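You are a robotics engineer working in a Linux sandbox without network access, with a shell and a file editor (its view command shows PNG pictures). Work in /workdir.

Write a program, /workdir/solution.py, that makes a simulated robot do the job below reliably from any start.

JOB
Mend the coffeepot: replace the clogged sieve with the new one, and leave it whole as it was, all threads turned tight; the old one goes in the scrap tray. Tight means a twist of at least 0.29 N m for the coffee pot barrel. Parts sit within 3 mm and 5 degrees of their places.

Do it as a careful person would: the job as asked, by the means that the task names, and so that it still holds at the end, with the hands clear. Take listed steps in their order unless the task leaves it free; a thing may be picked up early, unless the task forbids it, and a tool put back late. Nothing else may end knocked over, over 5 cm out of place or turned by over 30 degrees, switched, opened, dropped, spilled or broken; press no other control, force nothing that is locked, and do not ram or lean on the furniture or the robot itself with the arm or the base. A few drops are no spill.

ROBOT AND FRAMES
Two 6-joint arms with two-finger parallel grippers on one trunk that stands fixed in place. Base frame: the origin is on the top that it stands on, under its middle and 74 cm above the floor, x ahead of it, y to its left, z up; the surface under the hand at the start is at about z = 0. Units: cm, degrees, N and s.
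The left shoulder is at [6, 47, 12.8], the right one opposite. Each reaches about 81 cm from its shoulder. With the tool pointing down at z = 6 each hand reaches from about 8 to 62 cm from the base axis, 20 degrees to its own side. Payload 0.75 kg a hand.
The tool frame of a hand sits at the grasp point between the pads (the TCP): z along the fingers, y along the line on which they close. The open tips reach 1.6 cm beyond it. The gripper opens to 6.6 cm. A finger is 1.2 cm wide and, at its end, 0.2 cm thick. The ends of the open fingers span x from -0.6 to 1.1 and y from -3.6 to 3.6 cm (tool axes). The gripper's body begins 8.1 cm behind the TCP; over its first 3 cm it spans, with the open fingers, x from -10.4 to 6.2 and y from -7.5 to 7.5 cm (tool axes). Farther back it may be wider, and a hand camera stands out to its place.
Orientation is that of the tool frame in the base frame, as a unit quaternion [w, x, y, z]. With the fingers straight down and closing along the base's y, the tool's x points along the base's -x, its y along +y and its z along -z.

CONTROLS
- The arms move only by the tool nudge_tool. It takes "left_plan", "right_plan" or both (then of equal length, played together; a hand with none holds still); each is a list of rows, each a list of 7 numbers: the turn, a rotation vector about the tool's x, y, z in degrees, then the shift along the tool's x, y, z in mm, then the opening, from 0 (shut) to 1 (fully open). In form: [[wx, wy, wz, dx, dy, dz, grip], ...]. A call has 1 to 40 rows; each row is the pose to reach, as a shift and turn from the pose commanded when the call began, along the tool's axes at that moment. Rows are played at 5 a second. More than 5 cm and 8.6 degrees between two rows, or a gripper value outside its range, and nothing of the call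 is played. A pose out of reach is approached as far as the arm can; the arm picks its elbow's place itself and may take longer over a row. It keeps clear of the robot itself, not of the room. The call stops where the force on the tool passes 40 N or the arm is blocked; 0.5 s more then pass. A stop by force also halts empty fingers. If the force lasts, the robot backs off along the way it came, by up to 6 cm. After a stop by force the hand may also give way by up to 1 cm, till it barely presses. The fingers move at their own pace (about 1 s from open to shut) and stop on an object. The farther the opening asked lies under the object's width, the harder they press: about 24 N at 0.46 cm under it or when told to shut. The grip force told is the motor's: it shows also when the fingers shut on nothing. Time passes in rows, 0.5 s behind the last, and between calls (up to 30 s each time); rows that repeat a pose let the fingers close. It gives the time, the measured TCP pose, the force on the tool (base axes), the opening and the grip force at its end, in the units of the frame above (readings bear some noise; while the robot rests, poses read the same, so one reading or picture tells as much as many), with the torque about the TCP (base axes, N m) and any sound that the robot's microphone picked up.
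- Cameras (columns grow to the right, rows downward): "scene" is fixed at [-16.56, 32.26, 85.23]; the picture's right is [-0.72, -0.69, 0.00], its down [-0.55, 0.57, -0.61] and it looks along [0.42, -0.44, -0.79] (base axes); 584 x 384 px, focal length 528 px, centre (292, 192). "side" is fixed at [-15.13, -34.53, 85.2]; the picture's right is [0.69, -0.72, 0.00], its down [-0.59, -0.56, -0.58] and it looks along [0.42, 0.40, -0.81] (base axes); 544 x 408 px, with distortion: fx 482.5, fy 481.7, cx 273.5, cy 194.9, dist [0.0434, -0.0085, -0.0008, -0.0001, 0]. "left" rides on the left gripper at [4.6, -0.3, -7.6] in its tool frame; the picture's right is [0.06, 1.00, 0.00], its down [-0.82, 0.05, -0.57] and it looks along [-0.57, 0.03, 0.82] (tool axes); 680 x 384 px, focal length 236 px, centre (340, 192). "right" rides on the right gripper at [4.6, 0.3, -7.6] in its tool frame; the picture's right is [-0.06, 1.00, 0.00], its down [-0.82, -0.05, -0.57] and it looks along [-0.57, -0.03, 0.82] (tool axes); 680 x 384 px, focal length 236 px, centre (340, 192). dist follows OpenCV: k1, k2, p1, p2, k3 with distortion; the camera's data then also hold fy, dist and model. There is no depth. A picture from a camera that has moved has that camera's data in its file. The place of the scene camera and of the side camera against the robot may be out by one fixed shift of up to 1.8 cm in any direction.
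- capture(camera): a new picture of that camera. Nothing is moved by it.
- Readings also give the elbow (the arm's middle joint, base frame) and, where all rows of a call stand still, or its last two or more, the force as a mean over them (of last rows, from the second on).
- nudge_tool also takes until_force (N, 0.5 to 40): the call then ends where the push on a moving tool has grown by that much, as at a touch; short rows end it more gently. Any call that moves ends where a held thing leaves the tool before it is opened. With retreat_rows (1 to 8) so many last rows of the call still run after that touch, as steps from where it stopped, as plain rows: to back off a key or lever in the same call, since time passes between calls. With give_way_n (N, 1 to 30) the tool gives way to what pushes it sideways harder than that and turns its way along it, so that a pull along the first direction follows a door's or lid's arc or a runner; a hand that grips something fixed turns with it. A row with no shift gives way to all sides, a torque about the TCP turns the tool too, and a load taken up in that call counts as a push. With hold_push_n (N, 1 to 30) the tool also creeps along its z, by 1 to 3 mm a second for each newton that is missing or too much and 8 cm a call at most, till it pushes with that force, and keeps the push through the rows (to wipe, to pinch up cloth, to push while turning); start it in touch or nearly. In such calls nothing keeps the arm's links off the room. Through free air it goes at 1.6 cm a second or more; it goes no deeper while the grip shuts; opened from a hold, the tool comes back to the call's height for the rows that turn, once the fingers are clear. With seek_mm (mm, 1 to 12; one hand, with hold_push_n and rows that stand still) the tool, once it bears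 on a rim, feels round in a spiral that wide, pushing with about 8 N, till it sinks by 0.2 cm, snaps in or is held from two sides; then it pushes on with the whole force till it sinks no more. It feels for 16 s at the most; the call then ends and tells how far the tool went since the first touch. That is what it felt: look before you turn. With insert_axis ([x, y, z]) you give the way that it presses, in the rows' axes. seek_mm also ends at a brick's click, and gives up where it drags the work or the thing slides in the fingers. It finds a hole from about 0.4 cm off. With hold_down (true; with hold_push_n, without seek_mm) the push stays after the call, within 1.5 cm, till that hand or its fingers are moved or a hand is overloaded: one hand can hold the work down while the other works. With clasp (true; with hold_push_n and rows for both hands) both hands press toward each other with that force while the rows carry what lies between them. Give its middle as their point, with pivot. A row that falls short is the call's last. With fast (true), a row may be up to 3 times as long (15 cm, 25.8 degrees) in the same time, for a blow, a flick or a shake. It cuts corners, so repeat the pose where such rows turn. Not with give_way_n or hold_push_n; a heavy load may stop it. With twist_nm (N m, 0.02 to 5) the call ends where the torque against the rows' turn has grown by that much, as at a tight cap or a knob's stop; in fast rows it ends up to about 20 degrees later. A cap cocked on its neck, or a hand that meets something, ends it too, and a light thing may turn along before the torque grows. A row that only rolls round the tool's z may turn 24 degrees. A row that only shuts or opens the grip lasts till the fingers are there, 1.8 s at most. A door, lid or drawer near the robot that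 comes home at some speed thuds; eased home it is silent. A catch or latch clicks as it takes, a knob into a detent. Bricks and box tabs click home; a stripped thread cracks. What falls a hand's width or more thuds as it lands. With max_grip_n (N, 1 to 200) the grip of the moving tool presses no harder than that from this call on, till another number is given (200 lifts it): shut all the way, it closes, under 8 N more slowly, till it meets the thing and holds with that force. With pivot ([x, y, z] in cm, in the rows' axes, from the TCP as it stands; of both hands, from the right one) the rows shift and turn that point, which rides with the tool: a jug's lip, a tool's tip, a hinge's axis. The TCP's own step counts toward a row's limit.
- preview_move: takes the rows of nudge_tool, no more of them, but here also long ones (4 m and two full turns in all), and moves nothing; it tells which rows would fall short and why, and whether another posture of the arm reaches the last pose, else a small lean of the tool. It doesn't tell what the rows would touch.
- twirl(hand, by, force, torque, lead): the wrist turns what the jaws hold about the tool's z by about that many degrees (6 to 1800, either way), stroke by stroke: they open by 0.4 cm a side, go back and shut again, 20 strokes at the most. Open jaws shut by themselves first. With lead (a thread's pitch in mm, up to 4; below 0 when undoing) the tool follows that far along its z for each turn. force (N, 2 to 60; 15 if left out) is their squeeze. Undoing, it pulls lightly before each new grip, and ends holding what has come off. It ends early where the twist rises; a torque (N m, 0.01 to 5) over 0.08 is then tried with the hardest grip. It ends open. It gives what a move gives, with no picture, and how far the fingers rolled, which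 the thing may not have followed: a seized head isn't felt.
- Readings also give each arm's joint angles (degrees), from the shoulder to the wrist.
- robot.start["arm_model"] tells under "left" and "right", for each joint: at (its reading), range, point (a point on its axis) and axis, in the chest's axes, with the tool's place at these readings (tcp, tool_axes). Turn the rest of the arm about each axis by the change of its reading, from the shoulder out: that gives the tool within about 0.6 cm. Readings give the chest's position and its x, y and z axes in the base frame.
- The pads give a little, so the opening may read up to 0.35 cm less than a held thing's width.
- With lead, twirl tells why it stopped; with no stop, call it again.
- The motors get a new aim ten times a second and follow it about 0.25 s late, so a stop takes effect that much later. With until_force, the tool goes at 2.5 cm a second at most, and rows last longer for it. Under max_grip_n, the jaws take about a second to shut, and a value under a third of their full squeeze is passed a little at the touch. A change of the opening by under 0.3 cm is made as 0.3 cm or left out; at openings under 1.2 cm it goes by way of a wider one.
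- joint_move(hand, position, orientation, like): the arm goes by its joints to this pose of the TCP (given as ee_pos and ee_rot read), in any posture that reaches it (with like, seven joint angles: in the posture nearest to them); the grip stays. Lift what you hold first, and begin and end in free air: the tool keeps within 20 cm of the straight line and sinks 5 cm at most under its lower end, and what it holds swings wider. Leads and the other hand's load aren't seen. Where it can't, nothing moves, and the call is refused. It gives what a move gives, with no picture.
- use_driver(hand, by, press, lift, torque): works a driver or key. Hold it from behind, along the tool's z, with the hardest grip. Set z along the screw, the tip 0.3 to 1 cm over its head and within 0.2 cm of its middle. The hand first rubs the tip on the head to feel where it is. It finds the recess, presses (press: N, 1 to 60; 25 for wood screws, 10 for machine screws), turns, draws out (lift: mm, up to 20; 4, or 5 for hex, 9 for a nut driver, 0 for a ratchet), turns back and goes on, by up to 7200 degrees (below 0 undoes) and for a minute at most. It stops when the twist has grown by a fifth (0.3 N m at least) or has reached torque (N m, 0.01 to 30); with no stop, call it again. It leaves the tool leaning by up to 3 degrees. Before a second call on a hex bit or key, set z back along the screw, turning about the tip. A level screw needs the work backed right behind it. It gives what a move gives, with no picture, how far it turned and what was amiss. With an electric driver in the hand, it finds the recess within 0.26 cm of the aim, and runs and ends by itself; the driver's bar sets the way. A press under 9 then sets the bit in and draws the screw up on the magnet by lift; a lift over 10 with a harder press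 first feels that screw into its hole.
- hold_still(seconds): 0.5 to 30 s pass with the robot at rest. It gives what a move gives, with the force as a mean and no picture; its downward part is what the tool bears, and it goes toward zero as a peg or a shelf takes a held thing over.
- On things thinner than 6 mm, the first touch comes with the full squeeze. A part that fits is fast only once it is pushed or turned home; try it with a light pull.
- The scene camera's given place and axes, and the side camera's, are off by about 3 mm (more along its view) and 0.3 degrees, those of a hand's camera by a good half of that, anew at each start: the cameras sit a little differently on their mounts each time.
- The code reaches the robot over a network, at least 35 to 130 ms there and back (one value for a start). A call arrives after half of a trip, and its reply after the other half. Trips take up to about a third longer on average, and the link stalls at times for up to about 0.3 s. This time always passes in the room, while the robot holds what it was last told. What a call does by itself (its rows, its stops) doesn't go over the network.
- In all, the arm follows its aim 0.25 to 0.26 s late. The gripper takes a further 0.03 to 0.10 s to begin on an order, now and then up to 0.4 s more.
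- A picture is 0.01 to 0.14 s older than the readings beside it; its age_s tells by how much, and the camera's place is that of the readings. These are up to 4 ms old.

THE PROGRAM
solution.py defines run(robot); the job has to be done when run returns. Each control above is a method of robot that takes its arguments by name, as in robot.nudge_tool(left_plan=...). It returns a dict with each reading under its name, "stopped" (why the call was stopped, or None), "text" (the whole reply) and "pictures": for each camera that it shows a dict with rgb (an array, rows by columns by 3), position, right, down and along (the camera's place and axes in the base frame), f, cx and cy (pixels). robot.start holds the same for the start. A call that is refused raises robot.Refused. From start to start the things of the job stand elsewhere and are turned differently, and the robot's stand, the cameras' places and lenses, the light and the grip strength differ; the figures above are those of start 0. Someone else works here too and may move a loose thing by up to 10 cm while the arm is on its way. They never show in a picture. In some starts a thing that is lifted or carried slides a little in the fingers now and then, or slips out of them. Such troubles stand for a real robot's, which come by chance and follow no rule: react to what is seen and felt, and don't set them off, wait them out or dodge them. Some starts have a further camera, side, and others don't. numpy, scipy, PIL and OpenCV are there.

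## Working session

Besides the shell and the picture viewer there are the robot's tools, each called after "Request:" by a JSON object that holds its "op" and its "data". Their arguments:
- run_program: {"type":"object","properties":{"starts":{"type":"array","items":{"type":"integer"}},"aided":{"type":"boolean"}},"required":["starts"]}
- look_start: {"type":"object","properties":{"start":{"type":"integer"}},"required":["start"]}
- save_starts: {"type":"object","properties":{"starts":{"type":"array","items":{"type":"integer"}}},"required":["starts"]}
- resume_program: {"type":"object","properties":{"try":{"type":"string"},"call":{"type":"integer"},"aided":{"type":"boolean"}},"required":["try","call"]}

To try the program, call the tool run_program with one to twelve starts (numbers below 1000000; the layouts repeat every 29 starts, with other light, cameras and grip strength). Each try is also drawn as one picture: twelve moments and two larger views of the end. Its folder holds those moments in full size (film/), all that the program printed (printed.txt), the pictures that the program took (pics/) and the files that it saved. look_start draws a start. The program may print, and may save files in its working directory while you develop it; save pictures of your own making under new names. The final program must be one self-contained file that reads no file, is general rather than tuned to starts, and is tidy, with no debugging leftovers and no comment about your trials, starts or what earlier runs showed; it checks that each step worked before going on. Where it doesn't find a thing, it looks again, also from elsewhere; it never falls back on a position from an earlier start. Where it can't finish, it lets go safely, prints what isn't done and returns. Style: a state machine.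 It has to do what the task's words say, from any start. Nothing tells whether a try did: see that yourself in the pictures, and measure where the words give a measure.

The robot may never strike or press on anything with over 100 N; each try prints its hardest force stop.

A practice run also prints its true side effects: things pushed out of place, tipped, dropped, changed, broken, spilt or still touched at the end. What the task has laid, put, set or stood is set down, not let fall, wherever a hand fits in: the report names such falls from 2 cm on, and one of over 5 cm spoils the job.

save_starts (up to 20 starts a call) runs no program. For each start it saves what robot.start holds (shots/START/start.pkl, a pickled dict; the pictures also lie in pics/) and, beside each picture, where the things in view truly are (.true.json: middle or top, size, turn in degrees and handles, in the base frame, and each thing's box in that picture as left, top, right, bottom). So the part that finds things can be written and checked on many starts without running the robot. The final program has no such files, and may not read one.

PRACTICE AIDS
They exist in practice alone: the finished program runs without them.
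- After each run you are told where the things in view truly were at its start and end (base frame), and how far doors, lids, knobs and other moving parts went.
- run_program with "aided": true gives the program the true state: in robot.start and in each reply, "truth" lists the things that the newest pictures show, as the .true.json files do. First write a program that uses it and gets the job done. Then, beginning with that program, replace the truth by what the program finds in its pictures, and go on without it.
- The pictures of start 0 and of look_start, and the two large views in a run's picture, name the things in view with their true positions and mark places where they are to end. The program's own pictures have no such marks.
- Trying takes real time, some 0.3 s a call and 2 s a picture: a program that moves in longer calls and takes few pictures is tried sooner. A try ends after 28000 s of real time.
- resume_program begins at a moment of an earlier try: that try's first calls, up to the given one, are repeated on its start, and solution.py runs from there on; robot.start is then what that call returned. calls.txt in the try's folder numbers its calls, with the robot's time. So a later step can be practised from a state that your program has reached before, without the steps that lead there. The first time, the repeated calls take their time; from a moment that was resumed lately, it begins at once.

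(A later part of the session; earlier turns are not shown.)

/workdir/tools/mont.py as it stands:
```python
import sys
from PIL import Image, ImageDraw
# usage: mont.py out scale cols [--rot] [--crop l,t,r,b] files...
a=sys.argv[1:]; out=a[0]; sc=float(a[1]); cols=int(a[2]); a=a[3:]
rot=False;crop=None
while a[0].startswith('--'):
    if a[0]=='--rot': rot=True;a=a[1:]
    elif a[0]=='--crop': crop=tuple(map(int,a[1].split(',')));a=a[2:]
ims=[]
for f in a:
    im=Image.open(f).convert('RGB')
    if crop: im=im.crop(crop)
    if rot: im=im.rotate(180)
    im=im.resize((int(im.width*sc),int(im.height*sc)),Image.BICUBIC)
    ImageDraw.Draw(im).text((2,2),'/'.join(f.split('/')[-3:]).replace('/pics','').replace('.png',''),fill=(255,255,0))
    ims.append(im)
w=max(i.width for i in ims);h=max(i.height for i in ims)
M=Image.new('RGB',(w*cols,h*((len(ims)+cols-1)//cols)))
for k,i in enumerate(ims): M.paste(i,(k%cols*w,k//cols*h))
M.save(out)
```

View /tmp/a.png

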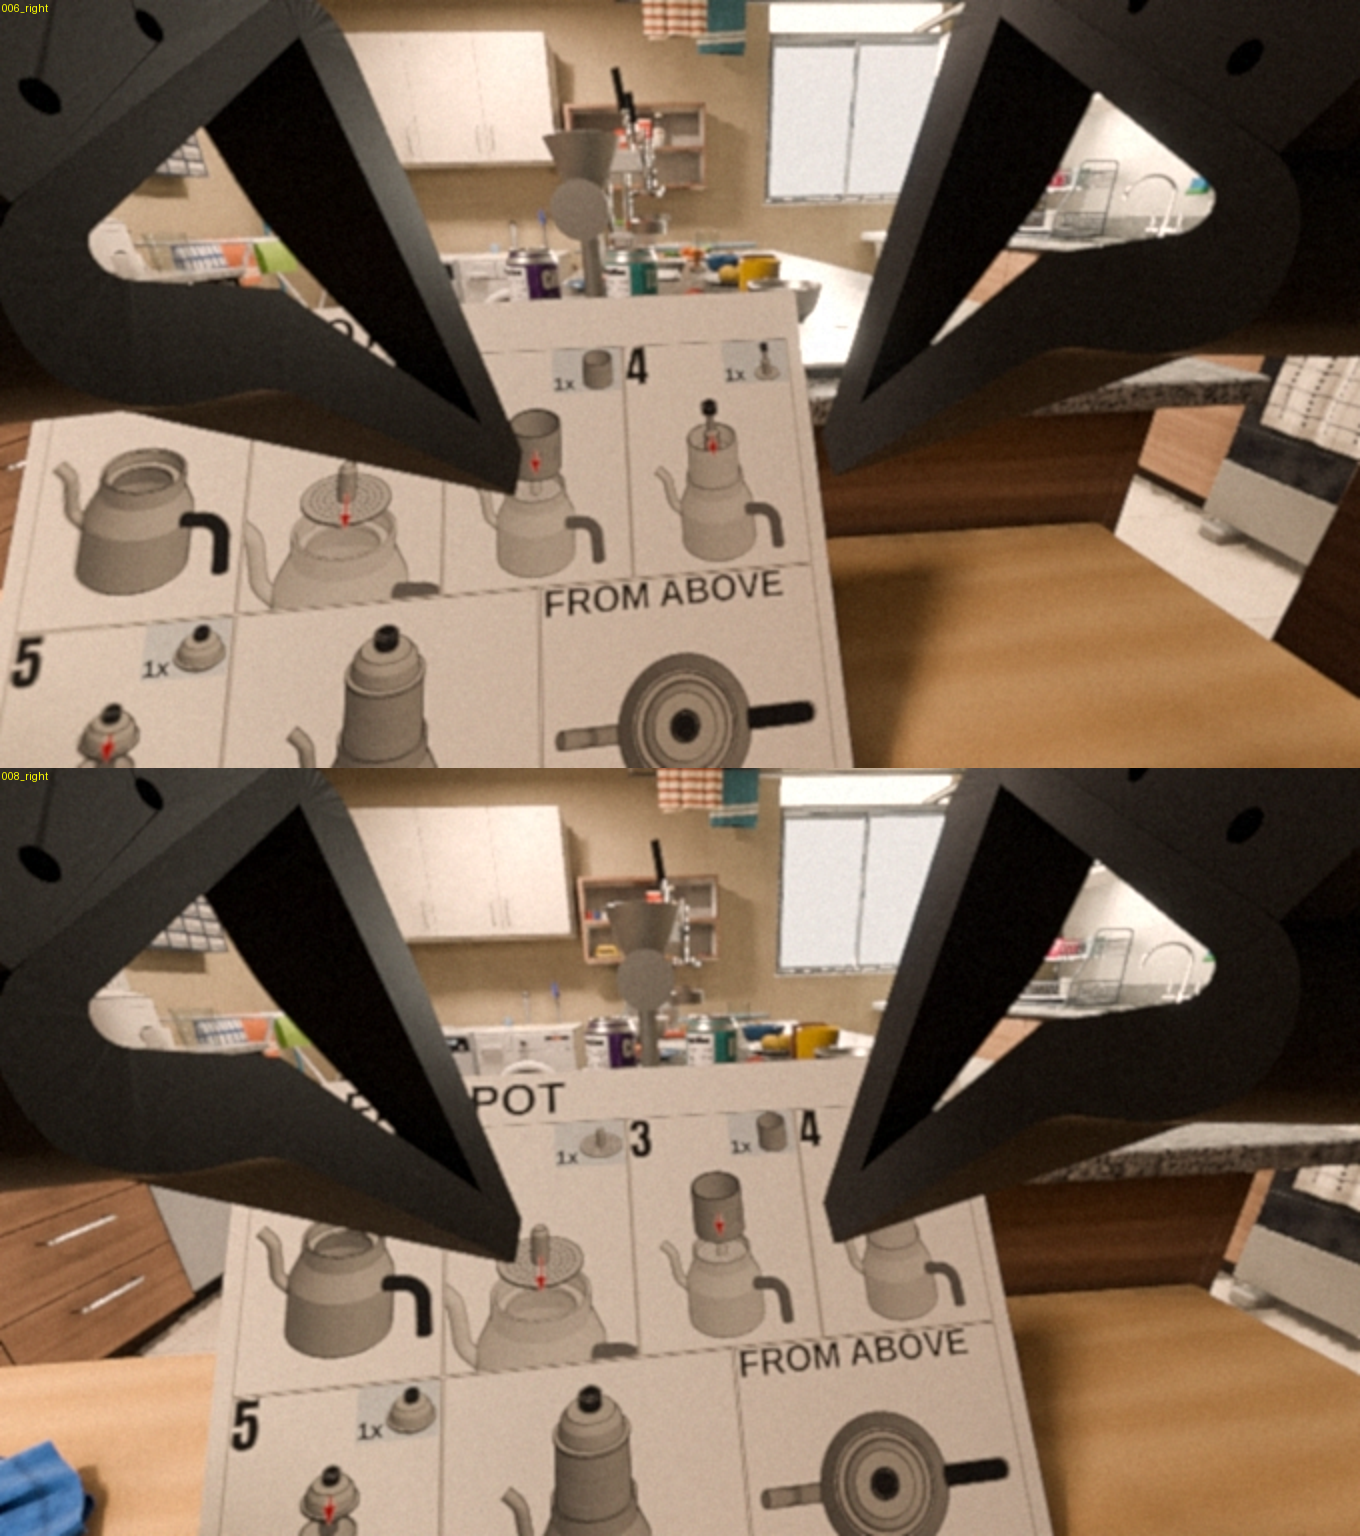

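View /tmp/b.png

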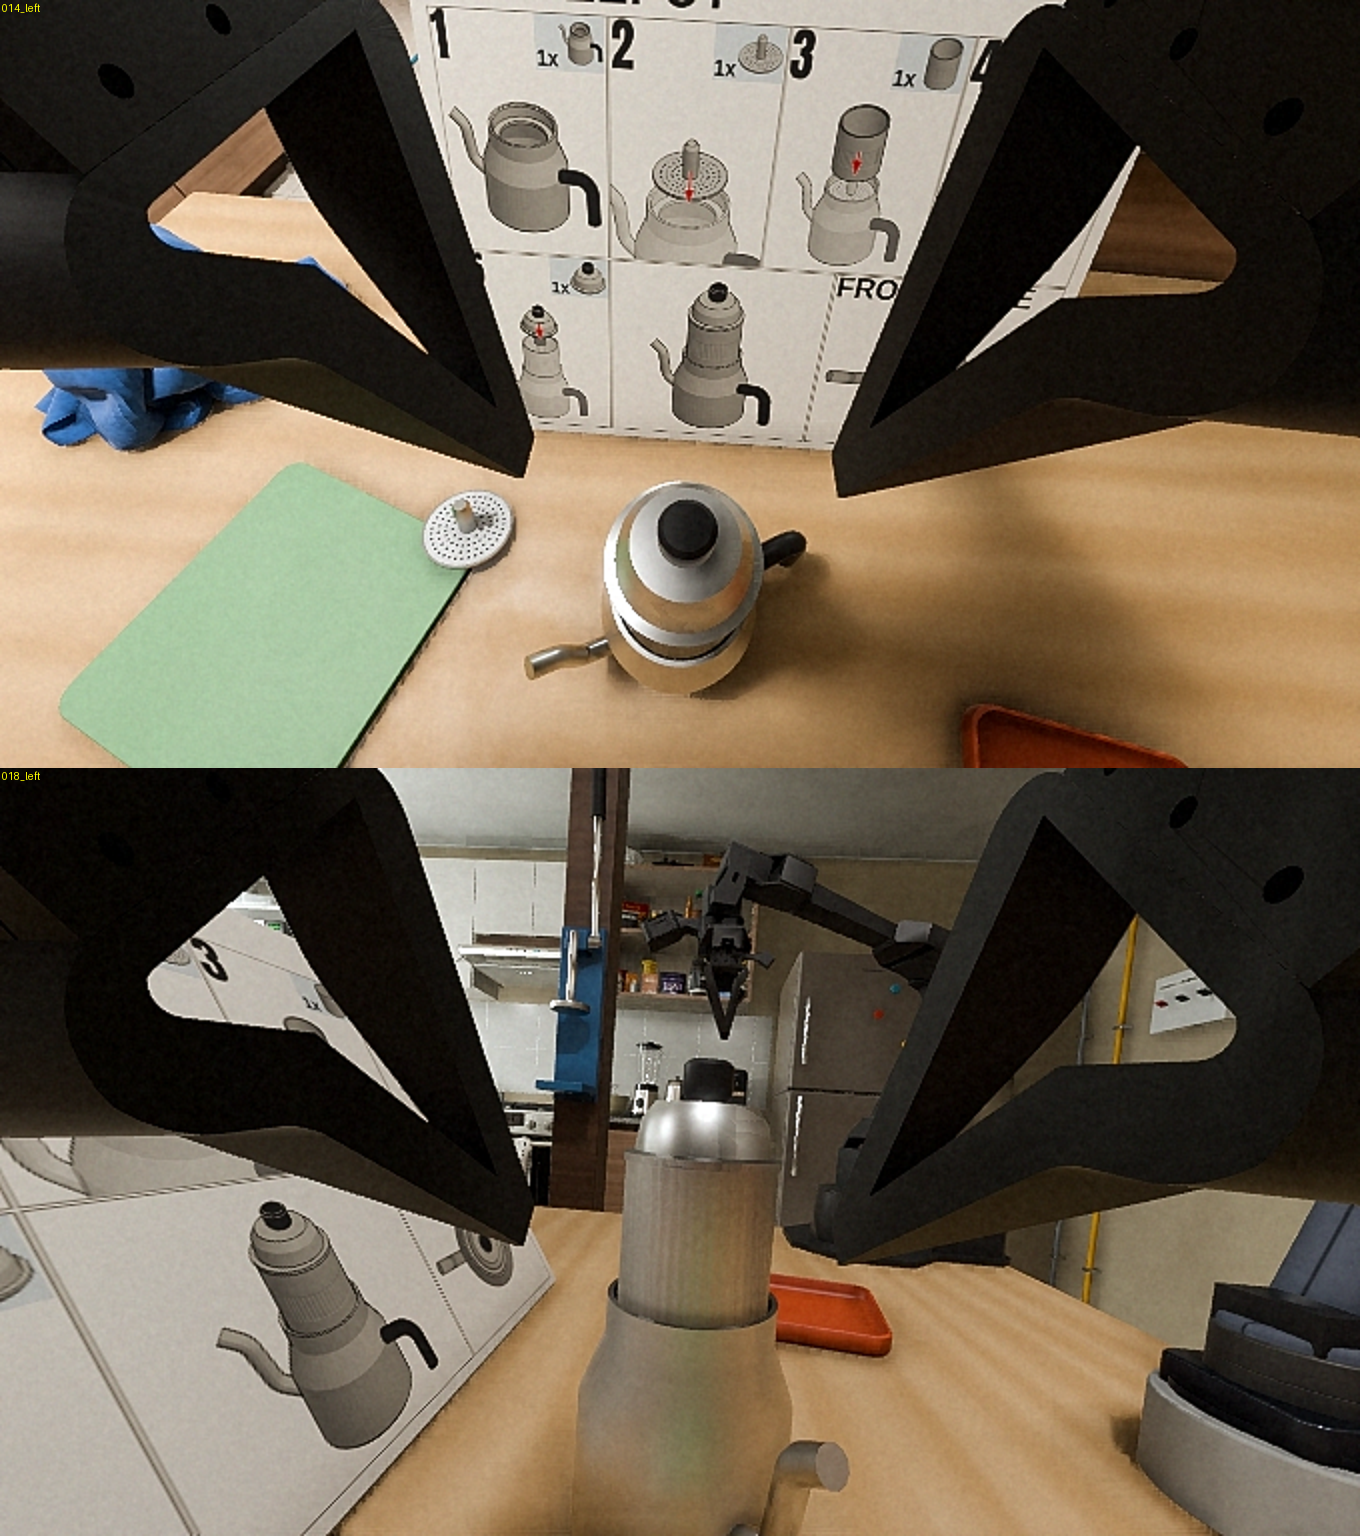

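View /tmp/c.png

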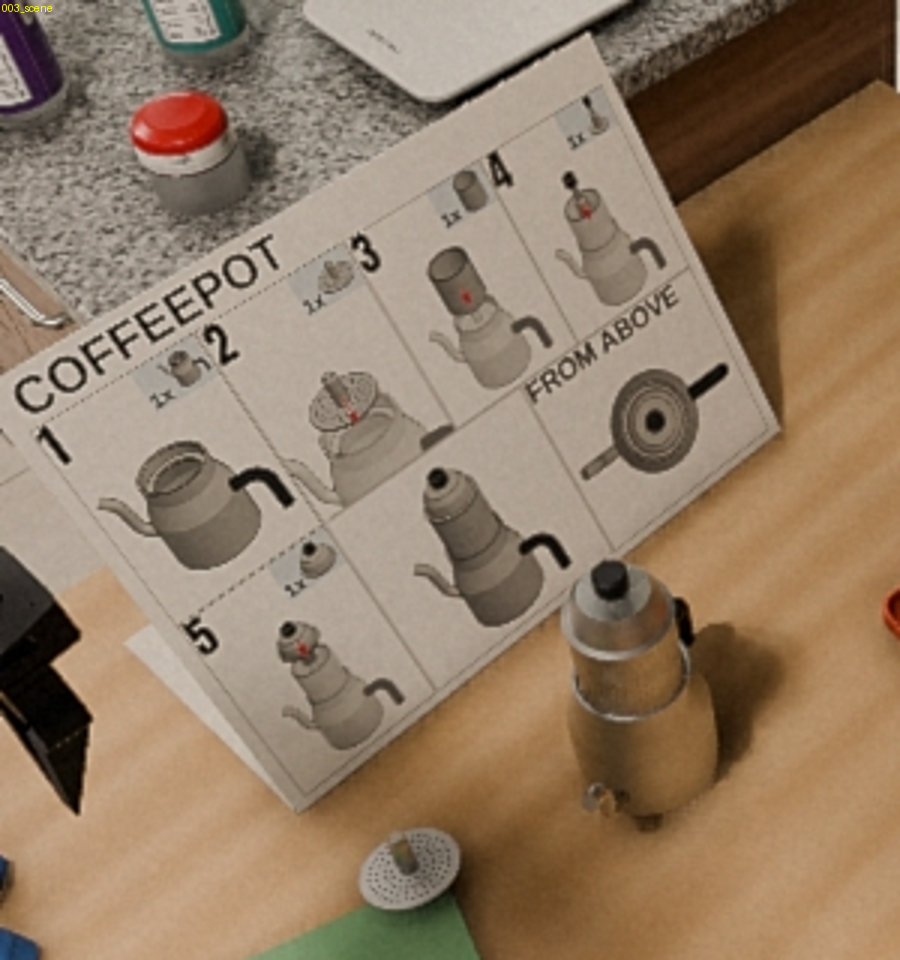

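```bash
cd /workdir; python3 tools/mont.py /tmp/a.png 0.6 5 $(for i in $(seq 0 29); do echo shots/$i/pics/000_scene.png; done); python3 tools/mont.py /tmp/b.png 0.5 5 $(for i in $(seq 0 39); do echo shots/$i/pics/000_left.png; done)
```

```text
(no output)
```

View /tmp/a.png

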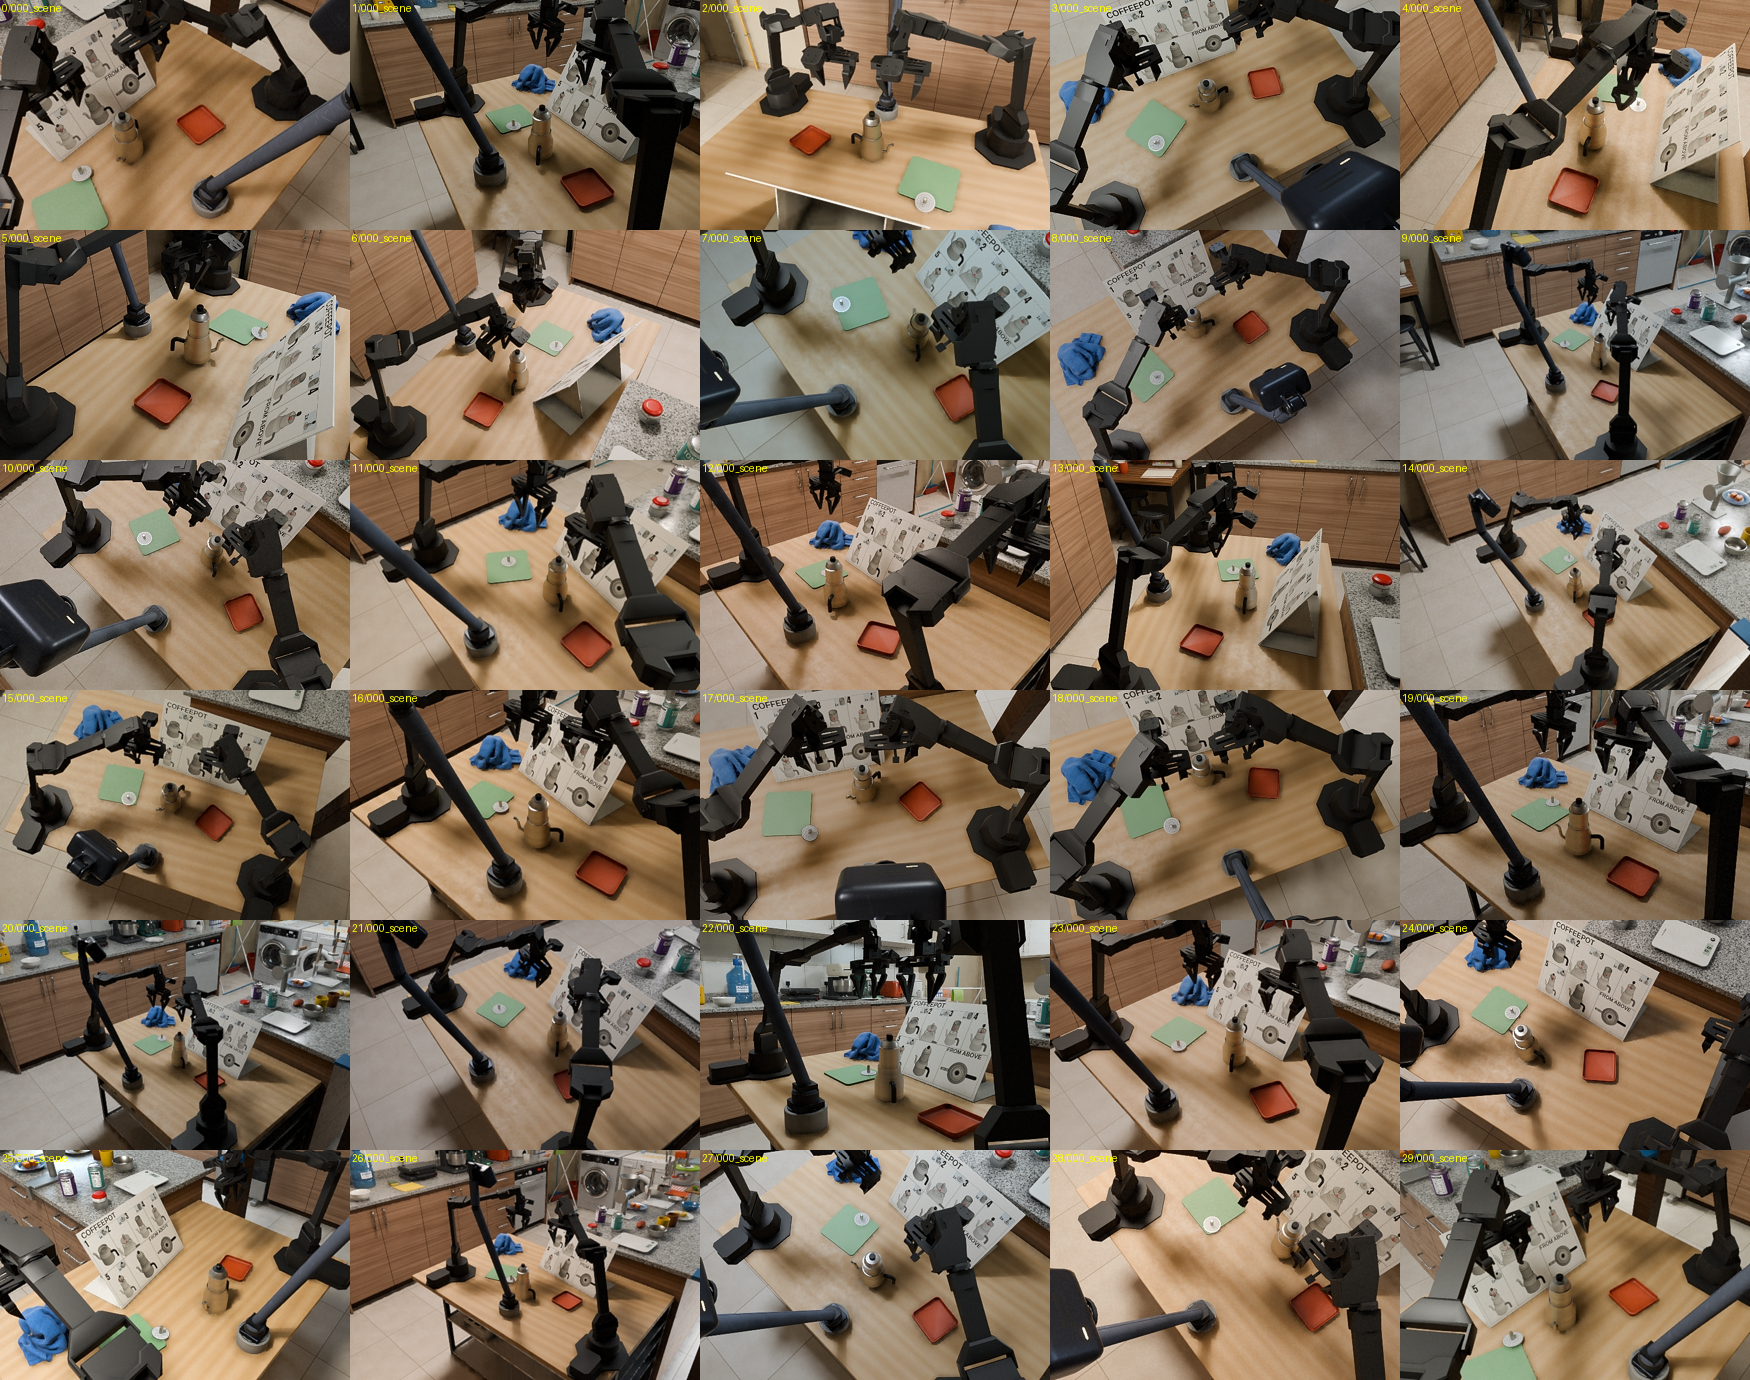

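View /tmp/b.png

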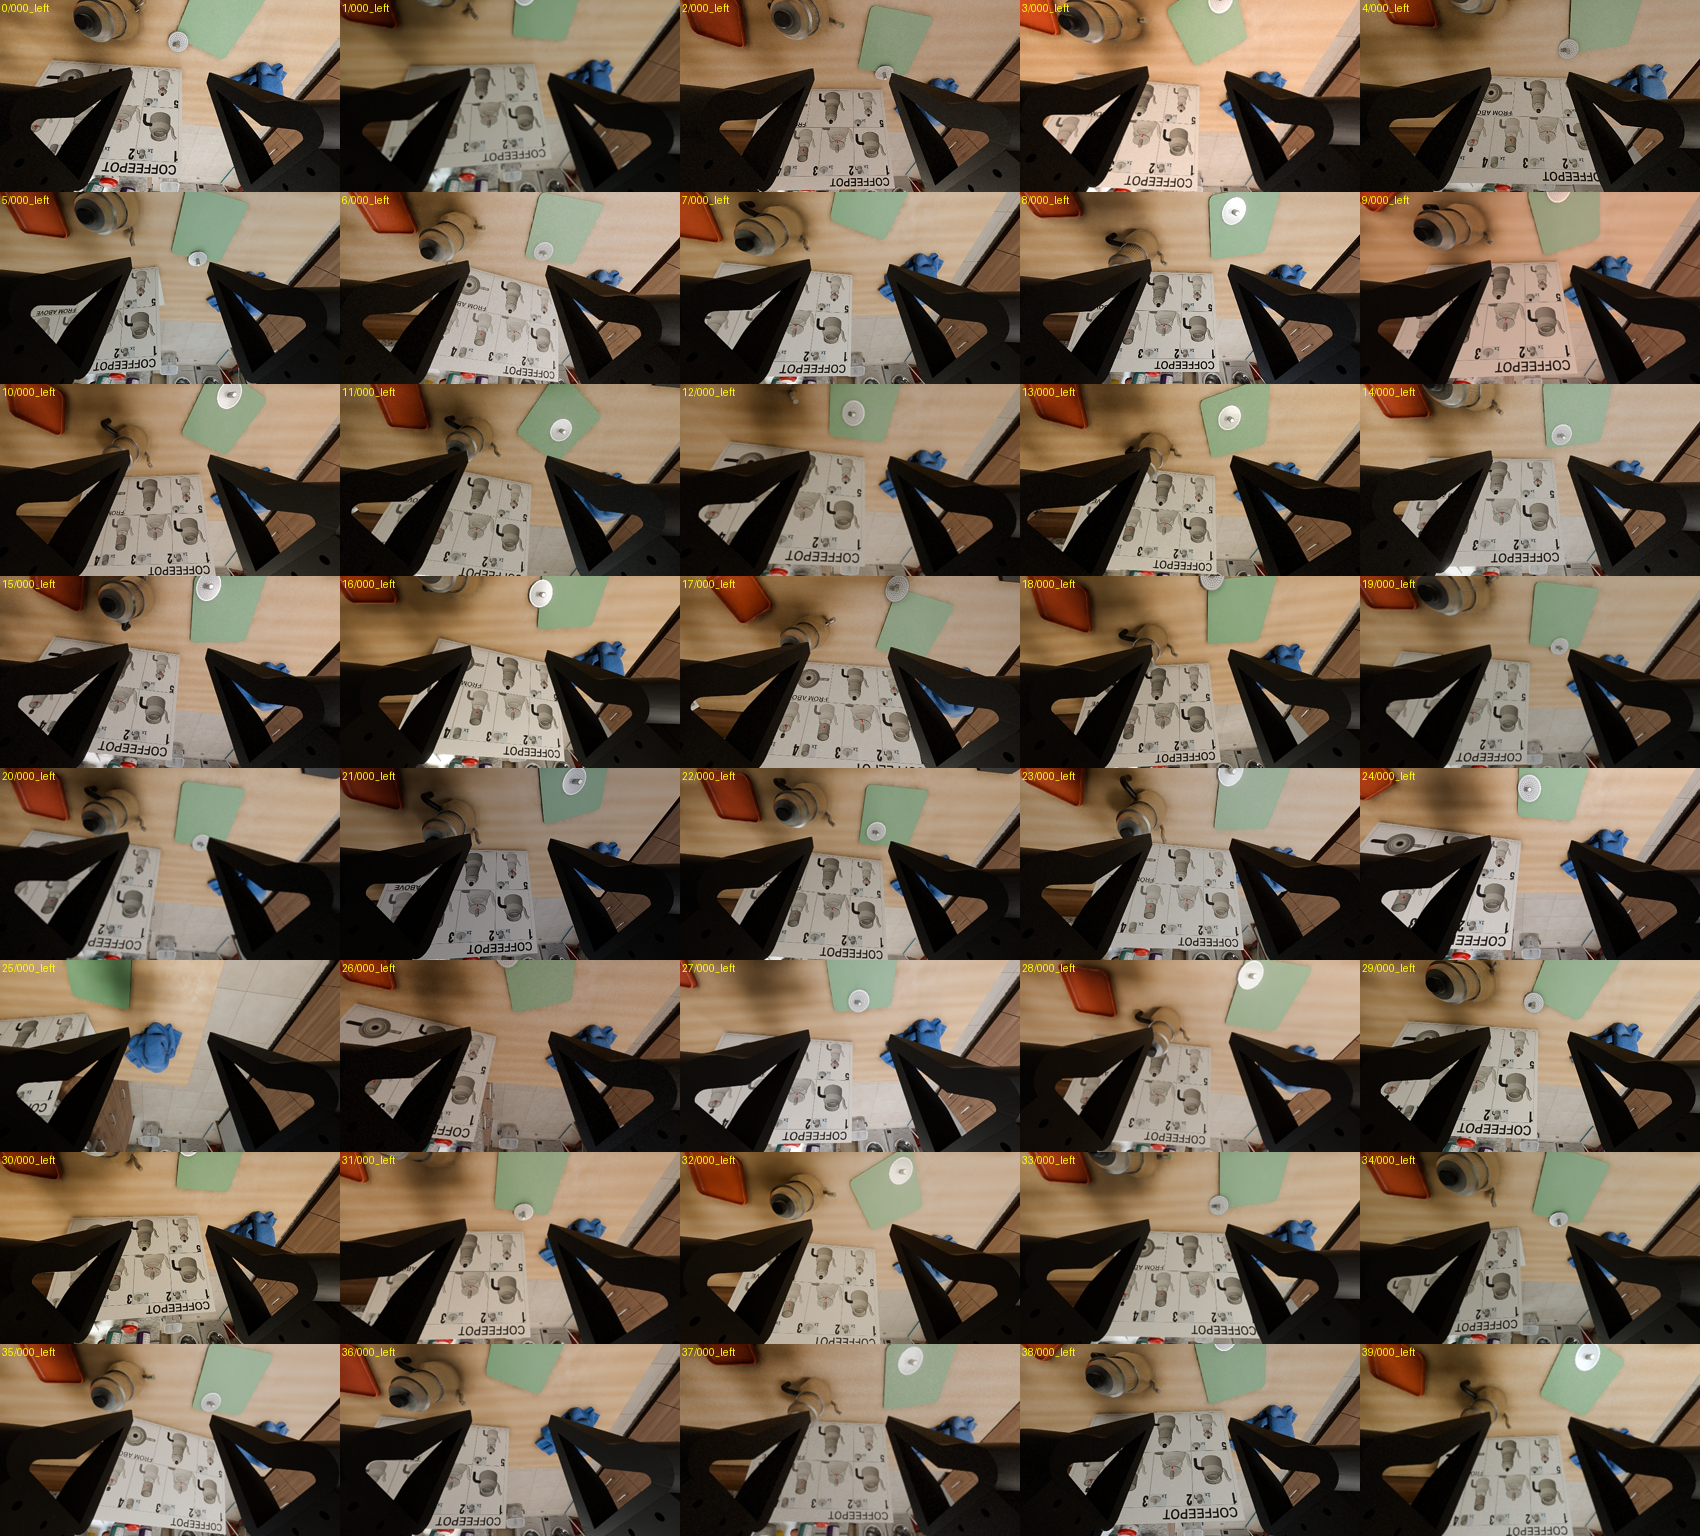

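```bash
cd /workdir; cat > tools/boxpnp.py <<'EOF'
import numpy as np, json, pickle, itertools
from scipy.spatial.transform import Rotation as Rot
from scipy.optimize import least_squares
def corners(t):
    c=np.array(t['centre']);s=np.array(t['size'])/2
    R=Rot.from_euler('z',t['yaw'],degrees=True).as_matrix()
    return np.array([c+R@(s*np.array(k)) for k in itertools.product([-1,1],repeat=3)])
def camR(p): return np.stack([p['right'],p['down'],p['along']],1)
def proj(P,pos,R,p):
    q=(P-pos)@R
    return np.stack([p['cx']+p['f']*q[:,0]/q[:,2],p['cy']+p['f']*q[:,1]/q[:,2]],1)
if __name__=='__main__':
  for i in (0,3):
    s=pickle.load(open(f'shots/{i}/start.pkl','rb'))
    for c in ('scene','left','right'):
        p=s['pictures'][c]
        print(c)
        for t in json.load(open(f'shots/{i}/pics/000_{c}.true.json'))['things']:
            if 'box' in t and 'size' in t:
                uv=proj(corners(t),p['position'],camR(p),p)
                print('  ',t['name'],t['box'],np.r_[uv.min(0),uv.max(0)].round(1))
EOF
python3 tools/boxpnp.py
```

```text
scene
   coffee pot jug [189, 199, 240, 273] [174.9 180.9 255.6 296.2]
   new sieve [120, 276, 154, 304] [113.7 262.  164.7 309.5]
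   coffee pot lid [187, 186, 225, 221] [183.7 173.3 235.7 226.9]
   coffee pot barrel [189, 208, 228, 239] [188.6 188.9 237.7 244.6]
   coffee pot leaflet [0, 23, 260, 272] [-16.4   3.4 264.3 273.1]
   coffee pot board [52, 296, 181, 384] [ 55.6 289.9 190.3 431.2]
   scrap tray [294, 174, 375, 243] [295.3 172.4 382.2 247.5]
left
   coffee pot jug [199, 0, 293, 81] [114.2 -65.5 312.5 122.4]
   new sieve [336, 62, 377, 105] [324.5  51.5 380.3 114.8]
   coffee pot lid [146, 0, 230, 84] [ 76.2 -33.6 240.5 113.4]
   coffee pot barrel [197, 0, 251, 78] [124.6 -19.  256.8  98.9]
   coffee pot leaflet [62, 120, 364, 357] [-212.1  128.5  396.2  372.2]
   coffee pot board [353, 0, 530, 118] [ 344.4 -106.8  534.3  112.5]
right
   coffee pot jug [369, 3, 522, 105] [345.2 -35.1 530.1 146. ]
   new sieve [508, 54, 561, 99] [493.3  55.4 557.1 121.1]
   coffee pot lid [430, 30, 511, 112] [407.4  16.2 532.4 144.2]
   coffee pot barrel [416, 29, 471, 98] [397.   20.5 501.5 126.3]
   coffee pot leaflet [250, 132, 602, 363] [178.1 136.5 731.6 382.9]
   coffee pot board [529, 0, 680, 96] [ 510.4 -106.3  751.8  105.7]
   scrap tray [190, 0, 294, 43] [ 157.2 -107.5  288.6   46.7]
scene
   coffee pot jug [231, 143, 298, 189] [224.  119.6 311.4 201.3]
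   new sieve [164, 226, 191, 252] [163.8 219.8 195.8 249.1]
   coffee pot lid [246, 131, 277, 160] [242.5 116.  285.8 164.1]
   coffee pot barrel [248, 150, 278, 170] [245.2 125.6 285.5 173. ]
   coffee pot board [126, 167, 226, 263] [127.7 162.5 232.3 261.9]
   scrap tray [329, 112, 388, 166] [329.4 109.  391.4 166.1]
   coffee pot leaflet [84, 0, 311, 143] [ 84.7 -60.4 319.  142.9]
left
   coffee pot jug [146, 0, 256, 84] [ 50.2 -26.6 280.3  85.1]
   new sieve [377, 0, 425, 26] [373.6 -72.  455.7  28.2]
   coffee pot lid [75, 0, 172, 86] [  4.2 -24.8 189.8  90.8]
   coffee pot barrel [132, 2, 202, 82] [ 70.1 -13.  215.   79.5]
   coffee pot board [295, 0, 454, 131] [294.2 -86.3 462.7 128.2]
   scrap tray [0, 0, 82, 72] [-111.1 -109.4   83.3   65.6]
   coffee pot leaflet [48, 148, 359, 383] [-161.   141.6  386.3  387.4]
right
   coffee pot jug [410, 0, 511, 67] [398.7 -38.3 621.7  96.2]
   coffee pot lid [514, 0, 622, 76] [492.8 -29.4 669.5  97.5]
   coffee pot barrel [485, 0, 538, 68] [467.4 -16.  604.   85.4]
   coffee pot board [585, 0, 680, 108] [ 563.6 -130.5  769.9  115.8]
   scrap tray [235, 0, 340, 63] [232.7 -57.4 343.2  84.9]
   coffee pot leaflet [305, 139, 617, 358] [306.1 155.2 828.8 386.3]
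```

```bash
cd /workdir; mkdir -p dev; cat > dev/base0.py <<'EOF'
import numpy as np, pickle
from scipy.spatial.transform import Rotation as Rot
def qR(q): return Rot.from_quat([q[1],q[2],q[3],q[0]]).as_matrix()
DOWN=np.diag([-1.,1,-1])
def ori(yaw=0,pitch=0,roll=0):
    return Rot.from_euler('z',yaw,degrees=True).as_matrix()@Rot.from_euler('y',-pitch,degrees=True).as_matrix()@DOWN@Rot.from_euler('z',roll,degrees=True).as_matrix()
LOG=[]
def save(): pickle.dump(LOG,open('log.pkl','wb'))
class Arm:
    def __init__(s,robot,n):
        s.r=robot;s.n=n
        s.p=np.array(robot.start[n+'_ee_pos']);s.R=qR(robot.start[n+'_ee_rot']);s.g=1;s.o=robot.start
    def go(s,p,R=None,g=None,tag='',step=3,hold=0,**k):
        R=s.R if R is None else R
        g=s.g if g is None else g
        p=np.array(p,float)
        d=s.R.T@(p-s.p); w=Rot.from_matrix(s.R.T@R).as_rotvec(degrees=True)
        n=int(max(1,np.ceil(np.linalg.norm(d)/step),np.ceil(np.linalg.norm(w)/7)))
        rows=[[*(w*i/n),*(d*10*i/n),g] for i in range(1,n+1)]
        rows+=[rows[-1]]*hold
        rows=[[float(x) for x in r] for r in rows]
        o=s.r.nudge_tool(**{s.n+'_plan':rows},**k)
        s.p,s.R,s.g=p,R,g
        s.note(o,tag)
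        return o
    def note(s,o,tag=''):
        s.o=o
        LOG.append(dict(kind='move',hand=s.n,p=s.p,R=s.R,o=o,tag=tag))
        extra=[l for l in o['text'].split('\n') if not l.startswith(('left_','right_','chest','time_s','left joints','right joints'))]
        print(tag,s.n,o['time_s'],'cmd',s.p.round(2),'pos',o[s.n+'_ee_pos'],'F',o[s.n+'_ft_force'],'T',o[s.n+'_wrist_torque'],'w',o[s.n+'_width'],o[s.n+'_grip_force'],o['stopped'],extra)
    def look(s,tag='',cam=None):
        o=s.r.capture(camera=cam or s.n)
        LOG.append(dict(kind='pic',hand=s.n,cam=cam or s.n,p=s.p,R=s.R,o=o,tag=tag))
        return o
def truth(o): return {t['name']:t for t in o['truth']}
EOF
cat > dev/e1.py <<'EOF'
def run(robot):
    L=Arm(robot,'left');R=Arm(robot,'right')
    LOG.append(dict(kind='start',o=robot.start))
    R.go([28,-30,30],ori())
    c=np.array([27,8,24.])
    L.go(c,ori())
    for ax in range(3):
        e=np.eye(3)[ax]
        for v in [.3,.6,.9,1.2,1.5,1.2,.9,.6,.3,0,-.3,-.6,-.9,-1.2,-1.5,-1,-.5,0]:
            L.go(c+e*v,tag=f'step{ax}')
    for k in range(4):
        L.note(robot.hold_still(seconds=2),'still')
    for ax in range(3):
        for v in [.5,1,2,3,2,1,0,-1,-2,-3,-1.5,0]:
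            L.go(c,Rot.from_rotvec(np.eye(3)[ax]*v,degrees=True).as_matrix()@ori(),tag=f'rot{ax}')
    for ax in range(3):
        for sg in (1,-1):
            L.go(c+np.eye(3)[ax]*3*sg); L.go(c,tag='appr'); L.look('appr')
    for ax in range(3):
        for sg in (1,-1):
            L.go(c,Rot.from_rotvec(np.eye(3)[ax]*8*sg,degrees=True).as_matrix()@ori()); L.go(c,ori(),tag='apprR'); L.look('apprR')
    for p in ([20,10,24],[20,20,24],[30,20,24],[20,30,24],[22,24,14],[24,16,10],[18,2,24]):
        if p[1]<10: L.go([20,18,24])
        L.go(p,ori()); L.look('grid')
    L.go([24,14,24])
    for yaw in (-90,-45,45,90):
        L.go(L.p,ori(yaw)); L.look('yaw')
    L.go([24,35,30],ori())
    for p in ([20,-10,24],[28,-10,24],[20,0,24],[20,-20,14]):
        R.go(p,ori()); R.look('grid')
    save()
EOF
cat dev/base0.py dev/e1.py > solution.py
```

```text
(no output)
```

Request:
{"op": "run_program", "data": {"starts": [0,22], "aided": true}}

```text
start 0: the program ran to its end; ended at 143 s after 165 calls; force stops 0; side effects: none; picture: runs/004_start0/film.png
truly, at the start (base frame, cm): coffee pot jug middle [28.5, 4.3, 4.8], turned -59.0 degrees; new sieve middle [32.5, 19.5, 2.1], turned 23.0 degrees; coffee pot lid middle [28.3, 4.5, 16.5], turned -59.0 degrees; coffee pot barrel middle [28.3, 4.5, 11.7], turned -59.0 degrees; pasado scrap top [18.8, -17.8, 0.4], turned -98.0 degrees; coffee pot leaflet middle [50.7, 1.4, 13.3], turned -88.0 degrees; coffee pot board middle [25.3, 28.9, 0.4], turned -107.0 degrees; scrap tray middle [18.8, -17.8, 0.9], turned -98.0 degrees; blue school t-shirt middle [45.0, 47.4, 3.2], its own corners (two of the hem, then the upper outer ends) [[37.1, 46.9, 0.1], [44.3, 47.8, 0.1], [50.0, 37.6, 0.1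], [39.5, 55.1, 0.1]], the middle of its top edge [53.4, 45.2, 0.5], 20% lying open
truly, at the end (base frame, cm): coffee pot jug middle [28.5, 4.3, 4.8], turned -59.0 degrees; new sieve middle [32.5, 19.5, 2.1], turned 23.0 degrees; coffee pot lid middle [28.3, 4.5, 16.5], turned -59.0 degrees; coffee pot barrel middle [28.3, 4.5, 11.7], turned -59.0 degrees; pasado scrap top [18.8, -17.8, 0.4], turned -98.0 degrees; scrap tray middle [18.8, -17.8, 0.9], turned -98.0 degrees; coffee pot board middle [25.3, 28.9, 0.4], turned -107.0 degrees; blue school t-shirt middle [45.0, 47.4, 3.2], its own corners (two of the hem, then the upper outer ends) [[37.1, 46.9, 0.1], [44.3, 47.8, 0.1], [50.0, 37.6, 0.1], [39.5, 55.1, 0.1]], the middle of its top edge [53.4, 45.2, 0.5], 20% lying open; coffee pot leaflet middle [50.7, 1.4, 13.3], turned -88.0 degrees
, -0.02] w 6.59 0.1 None []
apprR left 105.3 cmd [27.  8. 24.] pos [26.81, 8.09, 24.21] F [-3.4, 4.8, -1.7] T [0.2, 0.01, 0.05] w 6.59 0.0 None []
 left 106.3 cmd [27.  8. 24.] pos [26.87, 8.1, 24.22] F [-5.6, 11.3, -7.5] T [-0.27, -0.05, 0.02] w 6.59 0.0 None []
apprR left 107.3 cmd [27.  8. 24.] pos [26.83, 8.08, 24.23] F [-2.1, 3.2, -0.3] T [0.16, 0.0, -0.04] w 6.59 0.1 None []
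 left 108.6 cmd [20. 10. 24.] pos [20.32, 9.74, 23.16] F [5.5, -11.4, 5.1] T [0.25, 0.06, -0.01] w 6.59 0.0 None []
 left 110.2 cmd [20. 20. 24.] pos [19.83, 19.83, 23.55] F [2.6, -7.9, 4.6] T [0.2, 0.09, 0.03] w 6.59 0.1 None []
 left 111.9 cmd [30. 20. 24.] pos [29.84, 20.11, 24.06] F [-6.8, 6.5, -5.8] T [-0.18, -0.13, 0.02] w 6.59 0.1 None []
 left 113.5 cmd [20. 30. 24.] pos [20.32, 29.84, 23.98] F [4.9, -4.3, 2.9] T [-0.23, -0.15, -0.02] w 6.59 0.0 None []
 left 115.0 cmd [22. 24. 14.] pos [22.14, 23.99, 14.45] F [2.1, -0.2, 3.7] T [0.14, 0.16, -0.03] w 6.59 0.0 None []
 left 116.5 cmd [24. 16. 10.] pos [23.83, 16.21, 10.22] F [-3.5, 9.0, -1.1] T [0.21, 0.2, 0.02] w 6.59 0.0 None []
 left 118.1 cmd [20. 18. 24.] pos [20.1, 18.31, 23.17] F [0.0, 0.0, -4.3] T [-0.18, 0.0, -0.02] w 6.59 0.1 None []
 left 119.9 cmd [18.  2. 24.] pos [17.97, 2.31, 24.21] F [-2.5, 12.6, -7.2] T [-0.19, 0.01, -0.06] w 6.59 0.1 None []
 left 121.6 cmd [24. 14. 24.] pos [23.94, 13.61, 23.52] F [3.8, -9.3, 4.6] T [0.23, 0.12, 0.01] w 6.59 0.0 None []
 left 124.8 cmd [24. 14. 24.] pos [24.03, 13.7, 23.38] F [2.3, -4.4, -2.2] T [-0.13, -0.09, 0.03] w 6.59 0.0 None []
 left 127.0 cmd [24. 14. 24.] pos [24.04, 13.72, 23.41] F [4.0, -6.1, 0.8] T [-0.04, 0.0, -0.05] w 6.59 0.0 None []
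 left 130.2 cmd [24. 14. 24.] pos [23.99, 13.78, 23.35] F [5.0, -9.5, 4.2] T [0.22, 0.11, -0.06] w 6.59 0.1 None []
 left 132.3 cmd [24. 14. 24.] pos [23.97, 13.8, 23.35] F [4.0, -5.2, -0.6] T [-0.03, 0.02, -0.01] w 6.59 0.1 None []
 left 135.6 cmd [24. 35. 30.] pos [24.11, 34.93, 29.87] F [4.6, -4.1, 4.8] T [-0.08, -0.25, 0.02] w 6.59 0.1 None []
 right 137.8 cmd [ 20. -10.  24.] pos [20.14, -10.53, 24.26] F [-3.9, -10.4, -5.6] T [-0.19, 0.12, 0.03] w 6.59 0.0 None []
 right 139.0 cmd [ 28. -10.  24.] pos [27.69, -10.06, 24.27] F [-7.0, -11.2, -7.2] T [0.2, -0.15, -0.03] w 6.59 0.0 None []
 right 140.7 cmd [20.  0. 24.] pos [20.18, -0.26, 24.4] F [-5.3, -17.4, -10.4] T [0.22, 0.03, 0.06] w 6.59 0.1 None []
 right 143.0 cmd [ 20. -20.  14.] pos [20.17, -19.7, 13.78] F [3.5, 11.0, 1.0] T [-0.17, 0.05, -0.02] w 6.59 0.1 None []

start 22: the program ran to its end; ended at 149 s after 165 calls; force stops 0; side effects: none; picture: runs/004_start22/film.png
truly, at the start (base frame, cm): coffee pot jug middle [26.6, 0.8, 4.8], turned -121.0 degrees; new sieve middle [33.5, 20.3, 2.4], turned -141.0 degrees; coffee pot lid middle [26.7, 1.0, 16.5], turned -121.0 degrees; coffee pot barrel middle [26.7, 1.0, 11.7], turned -121.0 degrees; pasado scrap top [27.5, -20.7, 0.4], turned -91.0 degrees; scrap tray middle [27.5, -20.7, 0.9], turned -91.0 degrees; coffee pot board middle [29.7, 23.9, 0.4], turned -90.0 degrees; coffee pot leaflet middle [52.9, 3.3, 13.3], turned -93.0 degrees
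truly, at the end (base frame, cm): coffee pot jug middle [26.6, 0.8, 4.8], turned -121.0 degrees; new sieve middle [33.5, 20.3, 2.4], turned -141.0 degrees; coffee pot lid middle [26.7, 1.0, 16.5], turned -121.0 degrees; coffee pot barrel middle [26.7, 1.0, 11.7], turned -121.0 degrees; pasado scrap top [27.5, -20.7, 0.4], turned -91.0 degrees; scrap tray middle [27.5, -20.7, 0.9], turned -91.0 degrees; coffee pot board middle [29.7, 23.9, 0.4], turned -90.0 degrees; blue school t-shirt middle [50.0, 42.4, 3.2], its own corners (two of the hem, then the upper outer ends) [[42.1, 41.9, 0.1], [49.3, 42.8, 0.1], [54.9, 32.6, 0.1], [44.5, 50.1, 0.1]], the middle of its top edge [58.4, 40.2, 0.5], 20% lying open; coffee pot leaflet middle [52.9, 3.3, 13.3], turned -93.0 degrees
] w 6.59 0.2 None []
apprR left 110.1 cmd [27.  8. 24.] pos [26.92, 8.18, 24.25] F [-5.4, 12.1, -7.1] T [-0.28, -0.07, 0.02] w 6.59 0.2 None []
 left 111.3 cmd [27.  8. 24.] pos [26.92, 8.14, 24.26] F [-5.8, 10.7, -7.7] T [-0.24, -0.16, 0.04] w 6.59 0.1 None []
apprR left 112.3 cmd [27.  8. 24.] pos [26.91, 8.14, 24.26] F [-1.2, 2.3, 0.7] T [0.22, 0.13, -0.03] w 6.59 0.0 None []
 left 113.6 cmd [20. 10. 24.] pos [20.14, 9.8, 23.46] F [4.7, -12.5, 3.8] T [0.22, 0.14, -0.04] w 6.59 0.0 None []
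 left 115.2 cmd [20. 20. 24.] pos [20.05, 19.82, 23.75] F [4.1, -9.0, 4.0] T [0.24, 0.16, 0.03] w 6.59 0.1 None []
 left 116.7 cmd [30. 20. 24.] pos [29.81, 20.16, 24.23] F [-7.5, 6.6, -5.5] T [-0.16, -0.2, 0.03] w 6.59 0.2 None []
 left 118.5 cmd [20. 30. 24.] pos [20.39, 29.88, 24.07] F [5.6, -5.1, 3.4] T [-0.19, -0.24, -0.03] w 6.59 0.1 None []
 left 120.0 cmd [22. 24. 14.] pos [21.97, 24.05, 14.65] F [0.3, 0.0, 4.2] T [0.21, 0.13, -0.05] w 6.59 0.0 None []
 left 121.6 cmd [24. 16. 10.] pos [23.91, 16.45, 10.26] F [-4.6, 7.9, -0.2] T [0.28, 0.17, 0.0] w 6.59 0.1 None []
 left 123.3 cmd [20. 18. 24.] pos [20.02, 17.97, 23.22] F [1.7, -0.5, -6.4] T [-0.2, -0.05, -0.04] w 6.59 0.0 None []
 left 125.2 cmd [18.  2. 24.] pos [17.9, 2.26, 24.25] F [-3.8, 13.1, -6.5] T [-0.23, -0.02, -0.03] w 6.59 0.1 None []
 left 127.1 cmd [24. 14. 24.] pos [24.01, 13.76, 23.53] F [4.7, -11.6, 4.1] T [0.31, 0.11, 0.0] w 6.59 0.0 None []
 left 130.3 cmd [24. 14. 24.] pos [24.09, 13.9, 23.39] F [5.1, -9.0, 3.5] T [0.28, 0.12, 0.05] w 6.59 0.0 None []
 left 132.5 cmd [24. 14. 24.] pos [24.09, 13.92, 23.4] F [4.4, -7.7, 2.9] T [0.26, 0.09, -0.05] w 6.59 0.1 None []
 left 135.8 cmd [24. 14. 24.] pos [24.05, 13.94, 23.43] F [-0.4, -1.7, -3.3] T [-0.16, -0.07, -0.02] w 6.59 0.0 None []
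 left 137.9 cmd [24. 14. 24.] pos [24.06, 13.97, 23.47] F [-1.1, 3.3, -5.4] T [-0.25, -0.08, -0.01] w 6.59 0.0 None []
 left 141.3 cmd [24. 35. 30.] pos [24.16, 34.86, 29.98] F [6.0, -4.4, 4.7] T [-0.12, -0.21, 0.02] w 6.59 0.1 None []
 right 143.6 cmd [ 20. -10.  24.] pos [19.92, -10.73, 24.24] F [-2.7, -10.0, -4.6] T [-0.3, 0.16, 0.0] w 6.59 0.1 None []
 right 144.9 cmd [ 28. -10.  24.] pos [27.82, -10.22, 24.24] F [-5.0, -10.9, -6.0] T [0.26, -0.17, -0.04] w 6.59 0.0 None []
 right 146.7 cmd [20.  0. 24.] pos [20.09, -0.2, 24.14] F [-4.6, -16.5, -8.2] T [0.27, -0.01, 0.02] w 6.59 0.1 None []
 right 149.0 cmd [ 20. -20.  14.] pos [19.84, -19.82, 13.98] F [3.3, 9.2, 2.1] T [-0.31, 0.06, -0.04] w 6.59 0.1 None []
```

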